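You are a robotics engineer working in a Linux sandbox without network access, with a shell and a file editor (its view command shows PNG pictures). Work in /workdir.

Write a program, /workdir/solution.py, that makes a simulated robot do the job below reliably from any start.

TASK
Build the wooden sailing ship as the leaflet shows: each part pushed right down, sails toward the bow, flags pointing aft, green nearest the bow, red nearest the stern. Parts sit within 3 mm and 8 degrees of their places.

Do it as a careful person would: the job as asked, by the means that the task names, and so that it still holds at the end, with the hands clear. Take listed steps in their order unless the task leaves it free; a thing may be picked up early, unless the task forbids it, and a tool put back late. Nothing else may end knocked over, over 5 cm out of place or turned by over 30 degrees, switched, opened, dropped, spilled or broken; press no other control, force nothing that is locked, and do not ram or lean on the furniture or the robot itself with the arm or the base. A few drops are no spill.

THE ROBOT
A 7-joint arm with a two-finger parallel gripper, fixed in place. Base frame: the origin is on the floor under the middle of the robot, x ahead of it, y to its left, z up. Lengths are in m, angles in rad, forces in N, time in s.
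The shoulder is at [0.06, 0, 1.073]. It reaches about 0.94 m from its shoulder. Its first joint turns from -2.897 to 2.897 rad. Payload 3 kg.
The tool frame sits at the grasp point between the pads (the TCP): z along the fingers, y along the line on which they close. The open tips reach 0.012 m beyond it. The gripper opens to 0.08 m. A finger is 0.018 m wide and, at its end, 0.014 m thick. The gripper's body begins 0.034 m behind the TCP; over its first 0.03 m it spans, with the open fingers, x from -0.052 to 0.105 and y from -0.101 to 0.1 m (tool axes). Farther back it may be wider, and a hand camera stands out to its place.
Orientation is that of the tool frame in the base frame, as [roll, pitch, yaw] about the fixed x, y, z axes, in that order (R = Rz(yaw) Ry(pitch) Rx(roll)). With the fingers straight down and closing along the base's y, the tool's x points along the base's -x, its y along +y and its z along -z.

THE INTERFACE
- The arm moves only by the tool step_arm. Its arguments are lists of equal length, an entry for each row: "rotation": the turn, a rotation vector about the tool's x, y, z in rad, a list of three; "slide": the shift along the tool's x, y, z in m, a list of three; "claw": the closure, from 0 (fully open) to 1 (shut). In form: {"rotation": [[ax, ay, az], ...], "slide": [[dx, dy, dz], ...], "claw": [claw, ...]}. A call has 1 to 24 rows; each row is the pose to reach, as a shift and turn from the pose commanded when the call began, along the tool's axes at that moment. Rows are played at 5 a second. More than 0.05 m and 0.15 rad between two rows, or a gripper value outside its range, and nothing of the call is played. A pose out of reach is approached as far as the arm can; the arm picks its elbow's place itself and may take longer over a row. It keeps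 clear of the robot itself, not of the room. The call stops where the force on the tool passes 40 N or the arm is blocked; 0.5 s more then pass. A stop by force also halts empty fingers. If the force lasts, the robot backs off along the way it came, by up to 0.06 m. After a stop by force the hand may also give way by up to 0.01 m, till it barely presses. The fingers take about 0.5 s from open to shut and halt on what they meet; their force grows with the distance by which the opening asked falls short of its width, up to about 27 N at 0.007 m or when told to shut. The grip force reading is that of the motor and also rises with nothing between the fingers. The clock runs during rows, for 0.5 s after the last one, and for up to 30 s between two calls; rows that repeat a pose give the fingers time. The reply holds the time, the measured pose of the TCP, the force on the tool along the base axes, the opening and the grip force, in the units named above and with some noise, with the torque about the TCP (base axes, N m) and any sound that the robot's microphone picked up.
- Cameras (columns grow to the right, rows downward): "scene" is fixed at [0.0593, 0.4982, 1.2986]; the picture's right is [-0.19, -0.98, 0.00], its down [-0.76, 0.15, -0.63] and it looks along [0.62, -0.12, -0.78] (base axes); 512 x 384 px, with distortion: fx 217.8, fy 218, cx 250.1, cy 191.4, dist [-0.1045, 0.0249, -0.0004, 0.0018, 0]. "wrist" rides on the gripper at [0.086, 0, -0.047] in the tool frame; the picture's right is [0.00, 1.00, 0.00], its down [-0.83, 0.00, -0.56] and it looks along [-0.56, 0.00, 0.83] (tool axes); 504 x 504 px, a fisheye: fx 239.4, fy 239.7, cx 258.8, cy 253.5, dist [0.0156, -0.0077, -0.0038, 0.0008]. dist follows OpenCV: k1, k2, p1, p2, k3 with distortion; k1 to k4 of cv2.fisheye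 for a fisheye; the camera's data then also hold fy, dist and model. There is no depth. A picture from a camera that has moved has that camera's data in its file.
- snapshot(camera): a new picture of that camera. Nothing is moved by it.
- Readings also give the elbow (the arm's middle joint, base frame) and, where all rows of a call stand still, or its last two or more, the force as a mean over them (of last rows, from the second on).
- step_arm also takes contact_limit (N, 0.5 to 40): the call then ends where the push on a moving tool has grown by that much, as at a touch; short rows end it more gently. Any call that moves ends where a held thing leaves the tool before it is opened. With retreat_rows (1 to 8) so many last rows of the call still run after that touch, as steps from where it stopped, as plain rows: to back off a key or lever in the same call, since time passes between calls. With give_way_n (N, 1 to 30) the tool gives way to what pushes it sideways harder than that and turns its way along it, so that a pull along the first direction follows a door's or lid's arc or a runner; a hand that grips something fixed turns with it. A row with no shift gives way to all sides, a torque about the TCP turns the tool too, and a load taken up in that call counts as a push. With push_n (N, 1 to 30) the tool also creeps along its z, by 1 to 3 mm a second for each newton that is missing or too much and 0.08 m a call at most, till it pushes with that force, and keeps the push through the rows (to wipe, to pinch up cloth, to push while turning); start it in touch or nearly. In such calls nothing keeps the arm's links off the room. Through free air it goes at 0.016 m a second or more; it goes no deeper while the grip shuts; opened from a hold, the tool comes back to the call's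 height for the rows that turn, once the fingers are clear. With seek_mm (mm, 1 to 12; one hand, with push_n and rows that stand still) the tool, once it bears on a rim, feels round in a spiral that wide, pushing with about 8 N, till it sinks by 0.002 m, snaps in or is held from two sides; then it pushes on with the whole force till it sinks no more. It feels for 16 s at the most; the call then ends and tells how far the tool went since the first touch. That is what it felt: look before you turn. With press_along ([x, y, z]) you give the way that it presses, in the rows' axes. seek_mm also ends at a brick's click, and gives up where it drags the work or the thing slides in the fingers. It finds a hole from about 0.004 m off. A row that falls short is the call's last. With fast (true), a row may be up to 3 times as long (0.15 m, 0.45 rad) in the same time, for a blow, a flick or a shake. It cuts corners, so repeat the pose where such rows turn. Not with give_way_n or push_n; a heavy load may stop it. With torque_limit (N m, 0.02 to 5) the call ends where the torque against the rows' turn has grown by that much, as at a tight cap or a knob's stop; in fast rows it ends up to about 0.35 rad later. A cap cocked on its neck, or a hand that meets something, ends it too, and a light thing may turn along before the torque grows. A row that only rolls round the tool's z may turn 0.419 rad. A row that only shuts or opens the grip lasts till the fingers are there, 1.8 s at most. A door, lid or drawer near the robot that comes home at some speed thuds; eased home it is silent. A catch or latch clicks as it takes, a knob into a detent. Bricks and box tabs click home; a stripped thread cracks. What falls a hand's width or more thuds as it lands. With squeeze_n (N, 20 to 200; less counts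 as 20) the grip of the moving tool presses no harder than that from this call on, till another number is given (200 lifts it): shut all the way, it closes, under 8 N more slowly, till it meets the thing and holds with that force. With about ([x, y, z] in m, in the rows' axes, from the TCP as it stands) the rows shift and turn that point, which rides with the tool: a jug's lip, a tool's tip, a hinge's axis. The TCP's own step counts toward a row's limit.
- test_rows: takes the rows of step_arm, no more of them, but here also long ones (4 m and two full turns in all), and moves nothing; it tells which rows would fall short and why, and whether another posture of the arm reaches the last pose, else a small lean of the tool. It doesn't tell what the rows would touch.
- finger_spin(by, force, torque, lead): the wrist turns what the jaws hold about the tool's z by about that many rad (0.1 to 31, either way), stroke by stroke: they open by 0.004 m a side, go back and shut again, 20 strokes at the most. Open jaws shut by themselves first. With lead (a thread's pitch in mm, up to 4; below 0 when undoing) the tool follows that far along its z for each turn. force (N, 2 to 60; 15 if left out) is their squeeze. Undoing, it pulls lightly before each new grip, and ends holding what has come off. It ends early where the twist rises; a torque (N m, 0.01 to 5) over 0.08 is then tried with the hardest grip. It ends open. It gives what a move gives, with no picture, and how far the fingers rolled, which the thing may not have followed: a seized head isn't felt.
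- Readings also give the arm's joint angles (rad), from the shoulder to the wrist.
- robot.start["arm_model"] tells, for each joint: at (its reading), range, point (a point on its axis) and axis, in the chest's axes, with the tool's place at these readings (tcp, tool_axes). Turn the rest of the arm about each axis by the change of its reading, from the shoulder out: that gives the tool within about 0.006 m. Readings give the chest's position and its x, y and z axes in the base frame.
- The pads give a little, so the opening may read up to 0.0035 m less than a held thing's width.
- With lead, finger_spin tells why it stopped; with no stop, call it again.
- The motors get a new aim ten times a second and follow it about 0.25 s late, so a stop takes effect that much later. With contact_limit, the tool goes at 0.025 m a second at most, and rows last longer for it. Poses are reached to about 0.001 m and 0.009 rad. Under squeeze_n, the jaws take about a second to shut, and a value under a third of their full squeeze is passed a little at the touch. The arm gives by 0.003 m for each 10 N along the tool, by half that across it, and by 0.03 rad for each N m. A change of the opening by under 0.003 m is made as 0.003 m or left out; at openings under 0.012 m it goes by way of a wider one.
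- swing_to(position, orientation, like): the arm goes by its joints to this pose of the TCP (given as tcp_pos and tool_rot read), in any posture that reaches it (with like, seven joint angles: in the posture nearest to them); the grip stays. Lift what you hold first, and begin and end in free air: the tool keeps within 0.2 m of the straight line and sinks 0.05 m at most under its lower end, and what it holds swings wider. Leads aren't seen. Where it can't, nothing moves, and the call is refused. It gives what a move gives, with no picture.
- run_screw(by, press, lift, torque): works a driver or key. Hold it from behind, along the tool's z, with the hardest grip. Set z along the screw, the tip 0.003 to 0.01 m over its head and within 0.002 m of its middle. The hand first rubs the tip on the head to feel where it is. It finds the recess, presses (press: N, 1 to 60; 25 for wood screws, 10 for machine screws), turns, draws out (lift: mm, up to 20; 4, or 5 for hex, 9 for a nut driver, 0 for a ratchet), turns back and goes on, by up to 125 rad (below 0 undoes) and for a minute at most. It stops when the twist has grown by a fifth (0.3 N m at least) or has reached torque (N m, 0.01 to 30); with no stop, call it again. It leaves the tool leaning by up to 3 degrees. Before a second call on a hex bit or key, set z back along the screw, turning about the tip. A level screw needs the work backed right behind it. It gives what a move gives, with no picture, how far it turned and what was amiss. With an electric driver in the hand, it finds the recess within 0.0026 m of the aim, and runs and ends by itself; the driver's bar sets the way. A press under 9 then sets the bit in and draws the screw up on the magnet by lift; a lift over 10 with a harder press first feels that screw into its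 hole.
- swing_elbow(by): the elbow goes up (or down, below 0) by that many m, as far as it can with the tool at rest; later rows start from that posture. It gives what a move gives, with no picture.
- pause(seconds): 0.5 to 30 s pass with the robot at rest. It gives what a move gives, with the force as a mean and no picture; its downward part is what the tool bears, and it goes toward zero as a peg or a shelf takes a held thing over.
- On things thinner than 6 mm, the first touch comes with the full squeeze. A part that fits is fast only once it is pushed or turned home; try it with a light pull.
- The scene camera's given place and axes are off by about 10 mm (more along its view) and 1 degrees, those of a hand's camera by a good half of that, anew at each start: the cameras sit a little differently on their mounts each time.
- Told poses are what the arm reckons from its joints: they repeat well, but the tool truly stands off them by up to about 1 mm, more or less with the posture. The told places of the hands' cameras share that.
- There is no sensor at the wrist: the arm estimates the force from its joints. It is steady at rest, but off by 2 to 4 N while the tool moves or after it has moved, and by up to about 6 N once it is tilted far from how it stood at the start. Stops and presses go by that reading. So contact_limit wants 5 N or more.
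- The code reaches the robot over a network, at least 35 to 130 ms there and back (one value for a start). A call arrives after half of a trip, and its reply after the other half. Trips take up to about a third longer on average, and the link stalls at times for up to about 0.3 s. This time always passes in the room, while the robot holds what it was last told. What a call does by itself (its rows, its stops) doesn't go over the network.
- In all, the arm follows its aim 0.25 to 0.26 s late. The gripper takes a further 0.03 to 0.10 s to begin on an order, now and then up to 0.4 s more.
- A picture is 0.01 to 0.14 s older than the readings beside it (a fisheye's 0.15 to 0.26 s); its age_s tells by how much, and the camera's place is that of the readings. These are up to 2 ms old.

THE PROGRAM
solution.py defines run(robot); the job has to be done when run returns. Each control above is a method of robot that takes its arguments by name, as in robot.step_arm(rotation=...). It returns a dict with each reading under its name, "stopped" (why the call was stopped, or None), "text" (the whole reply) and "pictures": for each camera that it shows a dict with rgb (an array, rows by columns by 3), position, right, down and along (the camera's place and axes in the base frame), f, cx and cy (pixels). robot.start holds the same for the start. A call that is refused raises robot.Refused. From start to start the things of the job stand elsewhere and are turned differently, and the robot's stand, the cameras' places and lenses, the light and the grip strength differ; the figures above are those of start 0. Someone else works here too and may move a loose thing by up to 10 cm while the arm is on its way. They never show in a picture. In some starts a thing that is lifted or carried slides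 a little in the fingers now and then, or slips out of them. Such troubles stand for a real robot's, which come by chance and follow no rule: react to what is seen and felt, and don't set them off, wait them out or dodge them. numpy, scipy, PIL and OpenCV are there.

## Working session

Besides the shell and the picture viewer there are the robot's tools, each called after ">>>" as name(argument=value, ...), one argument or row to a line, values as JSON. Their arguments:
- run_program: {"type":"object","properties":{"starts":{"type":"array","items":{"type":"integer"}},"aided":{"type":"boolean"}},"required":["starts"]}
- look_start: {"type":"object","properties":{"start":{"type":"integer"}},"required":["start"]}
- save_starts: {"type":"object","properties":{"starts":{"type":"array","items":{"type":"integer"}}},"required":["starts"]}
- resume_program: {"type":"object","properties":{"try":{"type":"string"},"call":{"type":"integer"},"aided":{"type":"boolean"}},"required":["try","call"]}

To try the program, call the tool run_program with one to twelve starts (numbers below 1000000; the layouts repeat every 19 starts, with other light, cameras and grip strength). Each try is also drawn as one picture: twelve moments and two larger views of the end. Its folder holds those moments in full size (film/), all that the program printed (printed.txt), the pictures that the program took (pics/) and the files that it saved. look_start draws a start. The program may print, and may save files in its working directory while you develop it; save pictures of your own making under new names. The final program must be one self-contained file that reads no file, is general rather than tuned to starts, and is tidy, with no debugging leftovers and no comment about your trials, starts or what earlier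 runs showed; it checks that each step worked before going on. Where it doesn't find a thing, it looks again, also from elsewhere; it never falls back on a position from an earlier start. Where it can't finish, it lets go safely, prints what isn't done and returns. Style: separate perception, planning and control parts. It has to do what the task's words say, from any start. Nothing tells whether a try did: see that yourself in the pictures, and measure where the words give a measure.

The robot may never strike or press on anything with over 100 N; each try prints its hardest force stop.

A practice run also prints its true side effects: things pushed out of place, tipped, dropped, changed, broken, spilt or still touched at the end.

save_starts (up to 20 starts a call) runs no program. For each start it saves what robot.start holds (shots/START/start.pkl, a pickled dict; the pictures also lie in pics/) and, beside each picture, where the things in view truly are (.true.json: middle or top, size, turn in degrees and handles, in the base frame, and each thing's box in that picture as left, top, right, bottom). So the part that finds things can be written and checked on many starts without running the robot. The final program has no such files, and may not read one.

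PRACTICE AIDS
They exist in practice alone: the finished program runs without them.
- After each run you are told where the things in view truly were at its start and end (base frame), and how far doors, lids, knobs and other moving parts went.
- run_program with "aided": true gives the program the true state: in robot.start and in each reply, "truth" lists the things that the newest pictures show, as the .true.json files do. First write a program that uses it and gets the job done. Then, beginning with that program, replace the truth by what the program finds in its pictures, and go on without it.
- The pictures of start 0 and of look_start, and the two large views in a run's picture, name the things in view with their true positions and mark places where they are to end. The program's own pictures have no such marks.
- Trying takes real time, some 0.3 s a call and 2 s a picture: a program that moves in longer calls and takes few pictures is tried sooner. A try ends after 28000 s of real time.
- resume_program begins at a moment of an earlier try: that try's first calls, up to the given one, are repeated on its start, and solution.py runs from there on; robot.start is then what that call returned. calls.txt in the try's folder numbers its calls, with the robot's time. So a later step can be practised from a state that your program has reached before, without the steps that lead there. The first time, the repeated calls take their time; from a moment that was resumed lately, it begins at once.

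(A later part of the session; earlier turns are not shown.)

```bash
cd /workdir; python dev/lg.py 30 | cut -c1-170
```

```text
== 030_start107 ['1089/339 checkpoint cpu 338 mem 247/401'] The ship is built. 
136/53 MOVE ls@200,600 -> None 7.0 w18 tilt 9
   163/62 laid ls a-50 r0@306,518 0.01 [-1.3 -0.8 1.6|-1.9 0 -1.5] T?
   163/62 search [0.30700155 0.51994032 0.74639118]
   176/68 found ['ls a-50 r0@332,529'] lacking []
176/68 MOVE lifeboat@241,652 -> lifeboat direct 1.2 w23 tilt 18
   203/77 press 6 short 6.8 [ 0.3 -0.6] [-0.7 -0.4] [-0. 0.8] [ 0.1 -0.1] [1.6, -1.1, 0.4]
   204/77 press 14 short 6.8 [0.3 0. ] [0.8, -2.4, 0.9]
   211/78 press 6 short 6.3 [-0.2 -0.1] [-0.2 -0.2] [ 0.1 -0.2] [ 0.1 -0.4] [1.0, 1.4, 0.3]
   212/78 press 14 short 3.6 [ 0.2 -0.7] [-1.2, -0.7, -0.6]
231/83 MOVE cannon@501,158 -> cannon to starboard 4.9 w31 tilt 15
   243/88 pinch 0.33 open 15.2 2 [-0.3 1.0 -0.3|6.4 5.6 18.8]
   249/90 SLID 0.30 0.71 [0.3 0 1.2|0 0.6 0] T(-0 -0 3) y-1 t2/6
330/114 MOVE short mast@353,764 -> short mast bow direct 1.0 w8 tilt 9
   347/121 SLID 0.58 0.86 [0.3 -0.2 1.3|0 -0.5 0] T?
364/125 MOVE long mast@269,819 -> long mast middle direct 0.6 w8 tilt 18
   390/134 press 6 short 14.8 [-1.4 0.5] [0.1 0.3] [0.2 0.1] [0.8 0.3] [0.3, 0.0, 0]
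406/137 MOVE short mast@311,791 -> short mast stern direct 0.5 w8 tilt 9
   432/146 press 6 short 12.7 [-2.4 0.8] [0.5 0.1] [0.5 0.1] [0.1 0.1] [-0.8, -0.9, 0.4]
441/148 MOVE ls@155,631 -> ls bow direct 1.3 w18 tilt 0
   468/157 press 6 short 26.9 [-1.2 0.4] [ 0.1 -0. ] [-0.1 0.2] [0.4 0.3] [0.3, -1.8, 0.9]
   475/158 press 6 short 26.8 [-1. 0.7] [-0.4 -0.5] [-0.3 -0.5] [ 0.2 -0.1] [-0.3, -0.3, 2.0]
526/172 MOVE ls a179 r1@110,761 -> ls stern 13.9 w27 tilt 15
   544/178 STOP stopped in row 13: the held thing left the tool; the commanded pose is now the measured one [284.6 541.0 828.1|-69.2 162.2 2.7]
   544/178 TROUBLE the part slipped out of the fingers
   544/178 search [0.2846 0.541 0.8281]
   556/184 found ['ls a-179 r1@279,587'] lacking []
556/184 MOVE ls a-179 r1@279,587 -> ls stern 8.3 w6 tilt 11
   568/189 pinch 0.35 open 3.2 3 [-1.7 -0.2 -1.8|1.0 2.4 0.3]
636/210 MOVE topmast@712,359 -> topmast bow direct 0.3 w8 tilt 9
   663/219 press 6 short 13.9 [-1.1 0.6] [0.4 0.1] [0.5 0.1] [ 0.5 -0. ] [0.3, 0.8, 1.6]
   670/220 press 6 short 14.0 [-0.9 1.5] [-0.1 -0.6] [ 0. -0.7] [0.4 0.3] [-0.2, 1.8, 2.4]
686/223 MOVE topmast@536,343 -> topmast middle direct 0.3 w8 tilt 9
   701/229 SLID 0.33 0.92 [2.0 0 11.3|0 -0.1 0] T?
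   712/232 press 6 short 13.8 [-1.4 0.2] [ 0.1 -0.4] [0.3 0.9] [0.3 0.6] [0.5, 0.7, 2.6]
   719/233 press 6 short 13.7 [-0.4 0.5] [0.3 0.4] [0.1 0.5] [0.2 0.8] [-1.6, -0.3, 3.2]
   726/234 press 6 short 13.6 [-1.2 -0.1] [0. 0.4] [-0.1 -0. ] [-0. 0.6] [0.3, -0.6, 2.2]
   733/235 press 6 short 13.9 [-0.6 0.9] [-0.5 -0.1] [-0.2 -1.1] [0.7 0.1] [-0.8, -0.9, 3.0]
786/249 MOVE ss@614,172 -> ss bow direct 1.2 w18 tilt 0
   791/251 audit ss a-42 r0@607,84 0.23 2 0.24
860/271 MOVE ss a-42 r0@607,84 -> ss stern 7.3 w29 tilt 20
   865/273 seen 0.33 [1.3 3.9 -15.5|5.4 -28.3 6.2] T?
934/295 MOVE green flag@430,339 -> green flag direct 0.7 w15 tilt 0
   961/304 press 6 short 13.0 [-0.5 -0. ] [-0.4 0.2] [-0. 0.7] [0.2 0.9] [-0.1, -1.5, 2.5]
977/307 MOVE yellow flag@287,427 -> yellow flag direct 0.7 w15 tilt 0
   1003/316 press 6 short 12.8 [-1.5 0.3] [0. 0.1] [0. 0.] [0.6 0.3] [0.6, -0.3, 1.7]
   1010/317 press 6 short 12.2 [-0.8 0.4] [ 0.6 -0. ] [ 0.4 -0.1] [0.1 0.8] [0.6, -0.1, 1.9]
   1011/317 press 14 short 12.0 [0.8 0.9] [-0.3, 0.0, 4.0]
1027/320 MOVE red flag@412,472 -> red flag direct 2.9 w15 tilt 0
   1054/329 press 6 short 12.7 [-0.5 1.1] [ 0.2 -0.1] [-0.9 0.2] [-0.2 0.8] [-0.1, -1.0, 2.8]
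   1061/330 press 6 short 12.6 [-0.8 1.4] [-0.4 -0.1] [-0.2 -0.3] [-0.3 0.4] [-0.2, -0.1, 1.6]
   1068/331 press 6 short 11.9 [-0.6 0.2] [ 0.1 -0.1] [0.2 0. ] [0.2 0.7] [-1.1, 1.1, 1.9]
== 030_start129 ['1147/358 checkpoint cpu 415 mem 250/398'] The ship is built. 
65/32 MOVE cabin@164,444 -> cabin direct 0.7 w58 tilt 18
   84/39 SLID 0.07 0.73 [-0.7 0 5.2|0 -0.4 0] T(-1 -0 -0) y0 t0/0
105/45 MOVE lifeboat@246,318 -> lifeboat direct 0.3 w23 tilt 9
   131/54 press 6 short 6.8 [-0.3 -0.6] [0.4 0.2] [-0.4 0.2] [ 0. -0.1] [0.6, -2.2, 0.9]
168/65 MOVE helm@219,400 -> helm direct 0.5 w16 tilt 0
   195/74 press 6 short 7.1 [-0.4 -1.1] [ 0.1 -0.3] [0.2 0.1] [-0.6 -0.5] [0.3, -2.6, 0.6]
   196/74 press 14 short 6.4 [-0.9 -0.1] [-0.8, -2.5, 1.6]
   203/75 press 6 short 6.8 [-0.6 -0.8] [-0. 0.] [-0.1 0.1] [-1. -0.] [-0.4, -1.1, 0]
278/97 MOVE cannon@219,396 -> cannon to port direct 0.6 w16 tilt 0
   305/106 press 6 short 7.0 [-0.5 -0.4] [-0.5 -0.5] [0.2 0.4] [-0.5 -0.3] [-1.4, -1.4, 0.2]
476/159 MOVE ls@41,532 -> ls bow direct 1.3 w18 tilt 0
   504/168 press 6 short 26.5 [-0.9 0.7] [0.2 0.2] [-0.8 0.9] [-0.2 -0.3] [-0.2, -1.2, -0.1]
   511/169 press 6 short 26.5 [-0.6 0.5] [-0.7 0.4] [-0.2 0.1] [-0.1 0.3] [0.3, -1.0, 1.3]
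527/172 MOVE ls@90,507 -> ls middle direct 1.3 w18 tilt 0
   554/181 press 6 short 27.2 [-1.1 0.7] [-0.1 0.4] [-0.2 0.1] [-0.2 0.1] [1.1, -1.1, 0.6]
   561/182 press 6 short 27.0 [-0.7 0. ] [0.1 0.3] [0.2 0.7] [0.5 0.9] [-0.5, -0.5, -1.1]
577/185 MOVE ls a-179 r1@134,690 -> ls stern 7.0 w6 tilt 2
   589/190 pinch 0.19 open 4.0 3 [0.3 -0.1 -0.4|-0.9 -2.8 0.6]
   592/191 SLID 0.41 0.68 [0 0 1.6|0 -1.2 -0.1] T(-1 -0 3) y-0 t174/174
699/222 MOVE topmast@212,420 -> topmast middle direct 0.2 w8 tilt 0
   715/228 SLID 0.27 0.91 [0.1 0.1 10.2|0 0 0] T(-1 -1 -0) y-1 t0/0
   727/231 press 6 short 14.9 [-0.9 -1.2] [-0.6 0.9] [ 0.1 -0. ] [0. 0.4] [-0.1, -1.5, -0.5]
742/234 MOVE topmast@616,406 -> topmast stern direct 1.5 w8 tilt 27
   765/243 base 0.24 [0 -0.2 0|0 0 0] held 0.74 T(-0 1 -0) y179 t0/0
778/245 MOVE ss@553,87 -> ss bow direct 1.2 w18 tilt 0
   805/254 press 6 short 25.4 [-1.4 0.2] [-0.3 0.8] [ 0.4 -0.8] [ 0.8 -0.4] [-0.4, -0.8, 0.6]
   812/255 press 6 short 6.0 [-1.4 0.1] [-0.2 -0. ] [0.3 0.8] [0.7 0.2] [-0.8, 0.0, 0.3]
   813/255 press 14 short 4.7 [0.7 0.9] [-1.6, -0.4, -0.1]
   816/256 SLID 0.13 0.90 [0 0.1 4.3|-0.2 -0.4 0.1] T(1 -1 -1) y0 t1/1
836/261 MOVE ss a-179 r0@366,157 -> ss middle 6.9 w6 tilt 9
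   848/266 pinch 0.44 open 4.0 3 [-0.3 -0.2 -1.3|-0.8 1.0 -1.1]
881/276 MOVE ss a-42 r0@150,624 -> ss middle direct 2.1 w18 tilt 16
   899/283 SLID 0.26 0.89 [-1.0 0 2.9|0.1 2.9 0] T(1 -1 -2) y0 t4/3
922/289 MOVE ss a-43 r0@522,3 -> ss stern 7.9 w29 tilt 13
   940/294 pinch 0.16 open 17.2 2 [0.4 -0.9 0.5|-13.6 -1.5 4.4]
   946/296 SLID 0.22 0.66 [-0.1 0 -1.7|0 -2.1 0] T?
1096/341 MOVE green flag@211,410 -> green flag direct 0.7 w15 tilt 0
   1124/350 press 6 short 2.3 [-1.1 0.5] [-0.2 0.4] [-0.2 0.1] [0.3 0.7] [-1.7, -1.5, -0.2]
   1125/350 press 14 short 2.5 [0.7 0.1] [-1.9, -1.1, 2.1]
== 030_start181 ['973/312 checkpoint cpu 317 mem 232/398'] The ship is built. 
102/43 MOVE lifeboat@392,314 -> lifeboat direct 0.2 w23 tilt 0
   129/52 press 6 short 6.5 [-0.7 -0.8] [0.5 0.1] [-0.4 0.5] [-0.3 0.3] [-1.4, 0.4, -0.9]
137/54 MOVE helm@524,277 -> helm direct 1.0 w16 tilt 9
   155/61 SLID 0.12 0.82 [-0.8 0 2.2|0 0.7 0] T(0 -1 0) y180 t0/1
177/67 MOVE cannon@744,453 -> cannon to starboard 6.7 w24 tilt 15
   189/72 pinch 0.34 open 15.5 2 [0.5 -3.7 0.6|-5.0 -2.1 -20.2]
241/87 MOVE cannon@548,602 -> cannon to port 7.5 w29 tilt 0
   254/92 pinch 0.16 open 15.4 2 [-0.4 0.8 -0.3|2.0 3.2 27.5]
   269/96 laid cannon@456,277 0.31 [0.2 6.4 0|0 0 176.8] T(1 -0 0) y180 t0/0
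   269/96 search [0.46955126 0.28591555 0.75066523]
   282/102 found ['cannon@457,278'] lacking []
282/102 MOVE cannon@457,278 -> cannon to port direct 0.6 w16 tilt 0
   310/111 press 6 short 6.1 [-1. -0.5] [-0.3 -0. ] [-0.3 0.1] [-0.6 0.2] [-1.9, 0.3, -2.5]
353/124 MOVE long mast@396,766 -> long mast middle direct 0.6 w8 tilt 18
   357/126 audit mast rack@428,728 0.27 2 0.28
   379/133 press 6 short 15.3 [-0.9 0.8] [0.7 0.5] [ 0.5 -0.2] [ 0.5 -0.1] [-2.2, 2.9, 1.5]
430/147 MOVE ls@131,574 -> ls bow direct 1.3 w18 tilt 7
   457/156 press 6 short 26.2 [-0.5 0.4] [-0.3 -0.1] [-0.3 -0.2] [0.3 0.1] [-1.9, 0.2, -1.2]
607/201 MOVE topmast@604,42 -> topmast middle direct 0.2 w8 tilt 0
   635/210 press 6 short 14.4 [-1.7 -0.5] [-0.2 0.6] [0.2 0.4] [0.8 0.9] [-3.6, 2.9, -0.3]
651/213 MOVE topmast@792,390 -> topmast stern direct 0.5 w8 tilt 9
   670/221 base 0.27 [1.3 -0.3 0|0 0 0] held 0.86 T(1 -1 1) y-0 t0/0
   673/222 base 0.00 [0 0 0|0 0 0] held 0.74 T(0 -1 0) y-0 t0/0
927/297 MOVE red flag@339,419 -> red flag direct 0.7 w15 tilt 0
   973/312 sits helm@382,608 0.23 2 [0.3 -1.5 -1.4|0.7 -1.2 0.3] T(-1 1 0) y180 t0/0
== 030_start217 ['943/310 checkpoint cpu 220 mem 249/422'] The ship is built. 
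   65/32 found 22 lacking ['cannon']
100/43 MOVE lifeboat@215,342 -> lifeboat direct 0.3 w23 tilt 9
   127/52 press 6 short 7.1 [-0.8 -0.4] [0.1 0.7] [ 1. -0.] [ 0.6 -0. ] [1.6, -0.8, 0.8]
177/67 MOVE cannon@516,242 -> cannon to starboard direct 3.7 w16 tilt 0
   255/99 found [] lacking ['cannon']
255/99 MOVE ss a-43 r0@370,214 -> None 6.0 w29 tilt 13
   272/104 pinch 0.35 open 17.6 2 [1.1 -2.1 0|-12.2 6.4 -2.7]
   290/108 search [0.36960331 0.21383056 0.74731354]
   302/114 found ['cannon@352,219'] lacking []
339/125 MOVE short mast@199,666 -> short mast bow direct 0.3 w8 tilt 0
   365/134 press 6 short 12.8 [-0.7 -0.4] [0.3 1.2] [-0.4 0.4] [-0.3 0.7] [-1.5, 1.5, -0.7]
374/136 MOVE long mast@125,733 -> long mast middle direct 0.2 w8 tilt 0
   400/145 press 6 short 13.1 [0.3 0.5] [-0.3 -0.7] [0.2 0.3] [-0.5 -0.1] [1.6, 2.5, -0.6]
444/158 MOVE ls@-39,607 -> ls bow direct 1.3 w18 tilt 0
   471/167 press 6 short 27.3 [-0.6 0.5] [-0.8 0.5] [-0. -0.2] [ 0. -0.1] [1.3, -0.9, -1.2]
559/192 MOVE topmast@635,329 -> topmast bow direct 0.2 w8 tilt 0
   585/201 press 6 short 14.5 [-1.2 -1.3] [-0.3 0.4] [ 0.4 -0. ] [-0. 0.4] [1.3, 0.7, 0.9]
   592/202 press 6 short 14.9 [-0.8 -1.2] [0.8 0. ] [0.5 0.2] [0.5 0.8] [0.4, 2.2, -0.7]
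643/216 MOVE topmast@442,70 -> topmast stern direct 0.3 w8 tilt 0
   666/225 base 0.29 [-0.6 0 0|0 0 0] held 0.84 T?
== 030_start218 ['1083/409 checkpoint cpu 383 mem 280/471'] bow, small sail in the middle, small sail at the stern, green flag, yellow flag, red flag 
199/73 MOVE cannon@354,223 -> cannon to starboard direct 1.1 w16 tilt 0
   227/82 press 6 short 6.3 [ 0.4 -0. ] [0.5 0.2] [0.6 0.1] [ 0.2 -0.3] [0.4, 0.7, -1.2]
345/117 MOVE short mast@198,800 -> short mast stern direct 0.3 w8 tilt 9
   361/123 SLID 0.59 0.94 [1.1 -0.1 6.7|0 0.2 0] T(0 0 1) y0 t0/0
418/139 MOVE ls a-90 r0@-7,661 -> ls middle 7.3 w0 tilt 0
   426/141 tipped [0.6 0.3 -0.4|0.1 0 -0.1] [1.5, 0.6, -0.9]
498/163 MOVE ls a-50 r0@-16,662 -> ls stern 14.6 w30 tilt 13
   510/168 pinch 0.31 open 17.7 2 [1.3 -0.5 -0.1|-9.5 2.6 -4.1]
600/194 MOVE topmast@468,129 -> topmast middle direct 0.2 w8 tilt 0
   617/200 STOP stopped in row 5: the held thing left the tool; the commanded pose is now the measured one [500.9 178.5 904.8|-5.0 179.4 -1.6]
   617/200 TROUBLE the part slipped out of the fingers
   617/200 search [0.5009 0.1785 0.9048]
   618/200 SAYS heard: thud, thud
   629/206 found [] lacking ['topmast']
629/206 MOVE topmast@325,494 -> topmast middle direct 1.1 w8 tilt 18
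   708/238 found [] lacking ['topmast']
708/238 MOVE ss a-43 r0@611,255 -> None 4.4 w18 tilt 2
   737/247 search [0.61058763 0.25529002 0.74712956]
   750/253 found [] lacking ['topmast']
750/253 MOVE ss a-27 r0@556,77 -> None 6.1 w18 tilt 18
   778/262 search [0.55581341 0.07662121 0.75332073]
   790/268 found [] lacking ['topmast']
790/268 MOVE ss a-43 r0@420,232 -> None 8.3 w27 tilt 15
   818/277 search [0.42008496 0.23217359 0.74700338]
   831/283 found [] lacking ['topmast']
   873/304 found [] lacking ['topmast']
   915/325 found [] lacking ['topmast']
   957/346 found [] lacking ['topmast']
   999/367 found [] lacking ['topmast']
   1041/388 found [] lacking ['topmast']
   1083/409 found [] lacking ['topmast']
== 030_start219 ['912/290 checkpoint cpu 257 mem 223/398'] The ship is built. 
66/32 MOVE cabin@316,520 -> cabin direct 0.4 w58 tilt 9
   94/41 press 6 short 5.9 [-0.9 -1.1] [-0.4 -0.6] [0. 0.5] [-0.8 -0.5] [-0.8, -2.2, -0.5]
103/43 MOVE lifeboat@392,313 -> lifeboat direct 0.2 w23 tilt 0
   131/52 press 6 short 8.4 [ 0.9 -0. ] [0. 0.8] [0. 0.7] [0.3 0.4] [-1.9, -0.7, 0.5]
186/68 MOVE cannon@744,451 -> cannon to starboard 6.2 w24 tilt 15
   213/77 press 6 short 6.4 [-0.4 1.1] [ 0.2 -0.2] [ 0.1 -0.1] [0.4 1. ] [0.8, 0.1, 0.8]
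222/79 MOVE cannon@548,601 -> cannon to port 7.5 w28 tilt 0
   250/88 press 6 short 7.3 [-0.1 -0.5] [ 0.5 -0.3] [ 0.5 -0.3] [-0.2 0.5] [-0.4, 0.0, 1.6]
362/123 MOVE ls@131,574 -> ls bow direct 1.3 w18 tilt 7
   389/132 press 6 short 27.0 [-1.1 -0.7] [-0.1 -0. ] [ 0.4 -0.3] [0.9 0.2] [0.1, -1.7, 1.1]
405/135 MOVE ls a-37 r0@211,501 -> ls middle direct 5.5 w18 tilt 7
   410/137 audit ls a-57 r5@191,655 0.15 2 0.16
547/179 MOVE topmast@604,41 -> topmast middle direct 0.2 w8 tilt 0
   575/188 press 6 short 14.1 [-0.2 0.3] [-0.2 -0. ] [-0.4 0.5] [-0.2 0. ] [-1.5, 0.6, -0.2]
591/191 MOVE topmast@792,388 -> topmast stern direct 0.7 w8 tilt 9
   614/200 base 0.11 [0 0 0|0 0 0] held 0.85 T(0 0 -0) y90 t0/0
== 030_start220 ['996/316 checkpoint cpu 324 mem 237/401'] The ship is built. 
137/54 MOVE lifeboat@450,361 -> lifeboat 5.2 w39 tilt 15
   149/59 pinch 0.27 open 21.4 3 [2.2 0.8 -2.0|7.7 7.3 -31.3]
410/140 MOVE ls@87,645 -> ls bow direct 1.3 w18 tilt 0
   439/149 press 6 short 26.7 [-0. -0.3] [-0.3 -0.1] [-0.3 -0.2] [ 0.3 -0.1] [-1.0, -0.8, 1.4]
   446/150 press 6 short 26.6 [-0.4 -0.3] [-0.4 -0.1] [-0.2 -0.1] [0.2 0.3] [-0.6, -1.2, 1.7]
533/175 MOVE ls a-50 r0@329,426 -> ls stern direct 2.7 w18 tilt 51
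   560/184 press 6 short 26.2 [-0. 0.5] [0.2 0.3] [-0.2 -0.5] [ 0.2 -0.2] [-1.0, -0.9, -0.3]
   567/185 press 6 short 26.5 [ 0. -0.3] [-0.1 -0.1] [-0. -0.2] [0.3 0.2] [-0.5, -0.7, -1.4]
   574/186 press 6 short 26.3 [-0.2 0. ] [ 0.5 -0.5] [-0.2 0.3] [-0.1 0.1] [-0.5, -0.9, -0.8]
   581/187 press 6 short 26.2 [-0.3 -0.1] [ 0.1 -0.1] [-0.1 0. ] [0. 0.] [-0.7, -1.1, -0.8]
597/190 MOVE topmast@813,228 -> topmast bow direct 0.2 w8 tilt 0
   621/199 base 0.29 [0.7 -0.4 0|0 0 0] held 0.83 T?
780/245 MOVE ss a-43 r0@599,10 -> ss stern 8.2 w29 tilt 13
   792/250 pinch 0.24 open 17.7 2 [-1.5 -1.1 -0.9|-16.1 8.3 6.3]
   808/254 laid ss a-28 r1@289,488 0.38 [5.8 -0.9 -8.0|0.7 14.2 -1.6] T?
   808/254 search [0.28847645 0.47985776 0.74666634]
   820/260 found ['ss a-43 r0@289,491'] lacking []
== 030_start221 ['1243/389 checkpoint cpu 339 mem 270/401'] The ship is built. 
199/73 MOVE cannon@501,156 -> cannon to starboard 5.0 w32 tilt 15
   212/78 pinch 0.30 open 15.6 2 [-0.3 -0.4 0.4|-9.2 -5.0 18.0]
   228/82 laid cannon@305,471 0.37 [-0.1 0.2 -0.3|0 0 -177.9] T(0 -0 1) y178 t0/0
   228/82 search [0.30425997 0.48082001 0.75066523]
   240/88 found ['cannon@305,472'] lacking []
240/88 MOVE cannon@305,472 -> cannon to starboard direct 1.0 w16 tilt 0
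   267/97 press 6 short 6.3 [-1.2 0.2] [-0. 0.5] [-0.3 0.4] [0.1 0.3] [-0.3, -0.7, -0.1]
   268/97 press 14 short 5.0 [0.4 0.3] [-0.1, -0.4, -2.1]
   271/98 SLID 0.42 0.78 [0.9 0 -2.4|0 -2.0 0] T(0 1 0) y-0 t4/2
285/101 MOVE cannon@298,488 -> cannon to starboard direct 0.7 w16 tilt 0
   312/110 press 6 short 5.7 [-0.2 0.3] [-0. 0.2] [0.3 0.3] [-0.1 0.7] [0.2, -0.9, -1.7]
321/112 MOVE cannon@493,425 -> cannon to port 7.1 w24 tilt 15
   329/115 TROUBLE the part is gone
   329/115 search [0.49286282 0.42515202 0.75008186]
   342/121 found ['cannon@500,345'] lacking []
443/152 MOVE long mast@270,818 -> long mast middle direct 0.6 w8 tilt 18
   469/161 press 6 short 12.4 [0.1 0.1] [0.1 0.1] [-0.3 -0.6] [-0.1 -0.5] [1.8, -1.0, -1.0]
   470/161 press 14 short 12.1 [-0.1 0.7] [0.9, -1.4, -0.2]
   477/162 press 6 short 11.6 [0.2 0.1] [0.5 0.2] [0.1 0.2] [ 0.3 -0.8] [0.9, -0.9, 0.4]
   478/162 press 14 short 11.0 [1.5 0.5] [1.8, -0.9, 0.3]
   485/163 press 6 short 11.2 [-0. 0.] [-0.2 0.2] [-0. 0.1] [0.3 0.6] [-0.5, 0.8, -1.7]
   486/163 press 14 short 10.5 [-0.2 0.5] [-1.0, 0.4, -1.0]
   493/164 press 6 short 10.1 [-0.6 0.6] [1. 0.3] [0.8 0.2] [0.7 0.4] [1.0, 1.2, 0.4]
   494/164 press 14 short 8.9 [0.8 1.1] [0.7, 1.1, -1.4]
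   497/165 SLID 0.59 0.90 [-1.1 0 -3.2|0 4.8 0] T(-1 -1 1) y-0 t5/5
   509/168 press 6 short 13.8 [-0. 1.1] [-0.2 1.1] [-0.1 -0.4] [-0.2 -0.8] [1.2, -1.3, -0.5]
   510/168 press 14 short 13.7 [-0.2 -0.7] [1.1, -1.6, -0.6]
   517/169 press 6 short 14.0 [-0.9 0.4] [-1.2 0.3] [0.7 0.1] [1.1 0.3] [1.7, -1.8, -1.3]
   518/169 press 14 short 13.9 [1.1 0.5] [1.4, -0.8, -0.5]
569/183 MOVE ls@155,630 -> ls bow direct 1.3 w18 tilt 0
   596/192 press 6 short 26.4 [0.1 0.7] [-0.1 0.5] [-0.4 -0.6] [ 0.1 -0.2] [1.9, -2.1, -1.8]
   603/193 press 6 short 26.3 [-0.5 0.8] [-0.4 0.2] [0.6 0.1] [0.7 0.4] [0.9, -1.2, -0.3]
712/225 MOVE ls a-179 r-1@403,390 -> ls stern 7.8 w6 tilt 2
   727/231 SLID 0.33 0.55 [-0.4 0 2.3|-0.1 -2.3 0] T(-0 2 3) y-1 t174/176
758/240 MOVE ls a-50 r0@357,349 -> ls stern direct 3.0 w18 tilt 51
   785/249 press 6 short 26.7 [0.4 0.4] [-0.7 0.7] [-0.4 -0.3] [ 0.1 -0.1] [-0.3, -0.4, -1.8]
   792/250 press 6 short 26.9 [-0.1 1. ] [ 0.3 -0.1] [0.1 0.1] [ 0.3 -0. ] [1.5, -0.7, -1.6]
   800/251 press 14 short -3.1 [0. 1.] [2.4, -0.8, -0.1]
908/284 MOVE topmast@561,94 -> topmast stern direct 15.2 w8 tilt 0
   931/293 base 0.25 [0.2 0.1 0|0 0 0] held 0.85 T(1 0 0) y-90 t0/0
1019/317 MOVE ss a-42 r0@606,83 -> ss stern 7.4 w29 tilt 13
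   1024/319 seen 0.20 [-4.4 9.4 -10.6|-9.9 4.8 22.6] T?
   1024/319 search [0.60607734 0.08338745 0.74679838]
   1036/325 found ['ss a-42 r0@602,74'] lacking []
1103/345 MOVE green flag@429,338 -> green flag direct 0.7 w15 tilt 0
   1130/354 press 6 short 13.4 [-0. 0.9] [-0.2 -0.2] [ 0.9 -0.6] [ 1. -0.] [-0.4, -1.2, -1.1]
   1137/355 press 6 short 12.4 [-0.1 0.7] [-0.3 0.1] [ 0.2 -0.1] [0.3 0.3] [-0.8, -1.0, -3.5]
   1138/355 press 14 short 11.6 [1.2 0.5] [0.2, -0.6, -2.8]
1154/358 MOVE yellow flag@286,427 -> yellow flag direct 0.7 w15 tilt 0
   1164/363 hull again ['0.78', '0.78', '0.75', '0.78'] [-2.3 1.3 0|0 0 -0.1]
   1179/369 base 0.28 [-2.1 0.7 0.8|0.1 0 0] held 0.94 T(0 0 -0) y-1 t1/0
== 030_start222 ['971/300 checkpoint cpu 217 mem 249/403'] The ship is built. 
66/32 MOVE cabin@198,439 -> cabin direct 0.1 w58 tilt 0
   92/41 press 6 short 6.5 [-0.4 -1.2] [-0.4 0.5] [0.5 0. ] [ 0.1 -0.2] [-0.7, -0.9, 1.4]
136/54 MOVE helm@382,171 -> helm direct 0.7 w16 tilt 9
   162/63 press 6 short 8.2 [ 0.6 -0.4] [-0.2 -0.4] [-0.4 0.5] [-0.4 0.6] [1.3, -1.5, 1.5]
178/66 MOVE cannon@312,359 -> cannon to starboard direct 0.7 w16 tilt 0
   188/71 hull again ['0.75', '0.75', '0.75', '0.75'] [0.1 -1.8 0|0 0 0.4]
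   212/78 press 6 short 7.8 [ 0.7 -0.3] [-0.2 0.1] [ 0. -0.1] [0.1 0. ] [1.6, -0.7, 0.2]
   219/79 press 6 short 7.1 [0.8 0.4] [ 0.5 -0.4] [ 0.4 -0.4] [ 0.1 -0.6] [1.7, -0.5, 0.1]
   220/79 press 14 short 7.1 [ 0.2 -0.6] [-0.3, -1.0, 1.7]
410/135 MOVE ls@51,621 -> ls bow direct 1.3 w18 tilt 0
   438/144 press 6 short 27.3 [-0.3 0.3] [-0.1 0. ] [-0.1 0.3] [0.2 0.4] [1.0, 1.2, 1.9]
   445/145 press 6 short 27.0 [ 0.3 -0.3] [ 0.1 -0.2] [0.1 0.1] [0.4 0.6] [0.6, 0.2, 1.9]
499/159 MOVE ls@93,585 -> ls stern direct 1.3 w18 tilt 0
   528/168 press 6 short 26.8 [0.8 0.4] [-0.4 0.3] [-0.3 -0. ] [-0. 0.6] [1.0, -0.6, 0.9]
   535/169 press 6 short 26.8 [0.9 0.3] [-0.1 -0.1] [-0.3 -0. ] [0.2 0.4] [1.6, 1.2, 1.2]
587/183 MOVE topmast@269,454 -> topmast middle direct 0.2 w8 tilt 0
   614/192 press 6 short 14.6 [-0.3 -0.7] [0.6 0.1] [0.5 0.2] [0.4 0.3] [1.7, -1.3, 2.1]
667/206 MOVE ss@545,107 -> ss bow direct 1.2 w18 tilt 0
   697/215 press 6 short 2.4 [ 0.5 -0.2] [-0.5 -0.2] [-0.5 -0.4] [ 0.1 -0.4] [1.8, 0.4, 1.6]
   698/215 press 14 short 2.4 [0. 0.6] [1.6, 0.9, 1.6]
706/217 MOVE ss a-42 r0@534,-19 -> ss middle 9.3 w30 tilt 20
   719/222 pinch 0.28 open 17.6 2 [0.9 -0.7 0.6|-12.5 1.3 -3.6]
771/237 MOVE ss a-43 r0@487,198 -> ss stern 13.9 w18 tilt 11
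   781/242 hull again ['0.71', '0.71', '0.71', '0.71'] [-0.9 -0.6 0|0 0 0]
840/260 MOVE green flag@444,310 -> green flag direct 0.7 w15 tilt 0
   866/269 press 6 short 13.7 [ 0.6 -0.1] [-0. 0.] [ 0.1 -0.1] [0.4 0. ] [2.8, -1.1, 2.1]
   873/270 press 6 short 13.1 [-0.2 -0.3] [-0.1 -0.3] [-0.3 -0.2] [0.7 0.4] [1.2, -0.7, 1.3]
```

```bash
cd /workdir && cat dev/build.py && python dev/build.py final && wc solution.py && grep -n "DBG\|DEV\|log(" solution.py | head
```

```text
import os,sys,glob,pickle,base64,zlib,re
ORDER=['a_geom','b_shape','b2_parts','b3_kinds','c_cam','d_fit','e_find','e2_room','e3_track','f_kin','g_grasp','h_plan','i_moves','j_arm','k_look','l_job']
def source(): return '\n\n\n'.join(open(f'/workdir/src/{f}.py').read().strip('\n') for f in ORDER)+'\n'
if __name__=='__main__':
    s=source()
    if sys.argv[1:2]==['final']:
        s=''.join(l for l in s.splitlines(True) if not l.rstrip().endswith('#DBG')).replace('          scout.survey()','        scout.survey()')
    else:
        res='None'
        if len(sys.argv)>2:
            d=pickle.load(open(glob.glob(f'/workdir/runs/{sys.argv[1]}*/state.pkl')[0],'rb'))
            st=[x for x in d['states'] if x['call']==int(sys.argv[2])][0]
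            res='pickle.loads(zlib.decompress(base64.b64decode(%r)))'%base64.b64encode(zlib.compress(pickle.dumps(dict(state=st,start=d['start']))))
        s+=open('/workdir/dev/dbg.py').read()+(open('/workdir/dev/m_%s.py'%os.environ['MODE']).read() if 'MODE' in os.environ else '')+'\nLIMIT = %s\n'%os.environ.get('LIMIT',55)+'\nimport zlib, base64\nRESUME = '+res+'\n'
    compile(s,'solution.py','exec'); open('/workdir/solution.py','w').write(s); print(len(s.splitlines()),'lines')
2889 lines
  2889  18071 147998 solution.py
545:    logs = np.log(rgb + 6)
863:    return np.exp(np.log(np.add(each, 0.02)).mean(0)) * abs(1 - crowded) ** 1.5 * np.clip(1.5 - sunk / (6 * MM), 0.05, 1)
1159:    prints = [cv2.GaussianBlur(np.log(v.smooth[..., 2] + 6), (0, 0), 1.5) for v in views]
1290:        return unit(np.diff(np.log(sample(view.smooth, view.project(apply(view.tool @ at, self.stripe))).sum(-1).ravel() + 10)))
```

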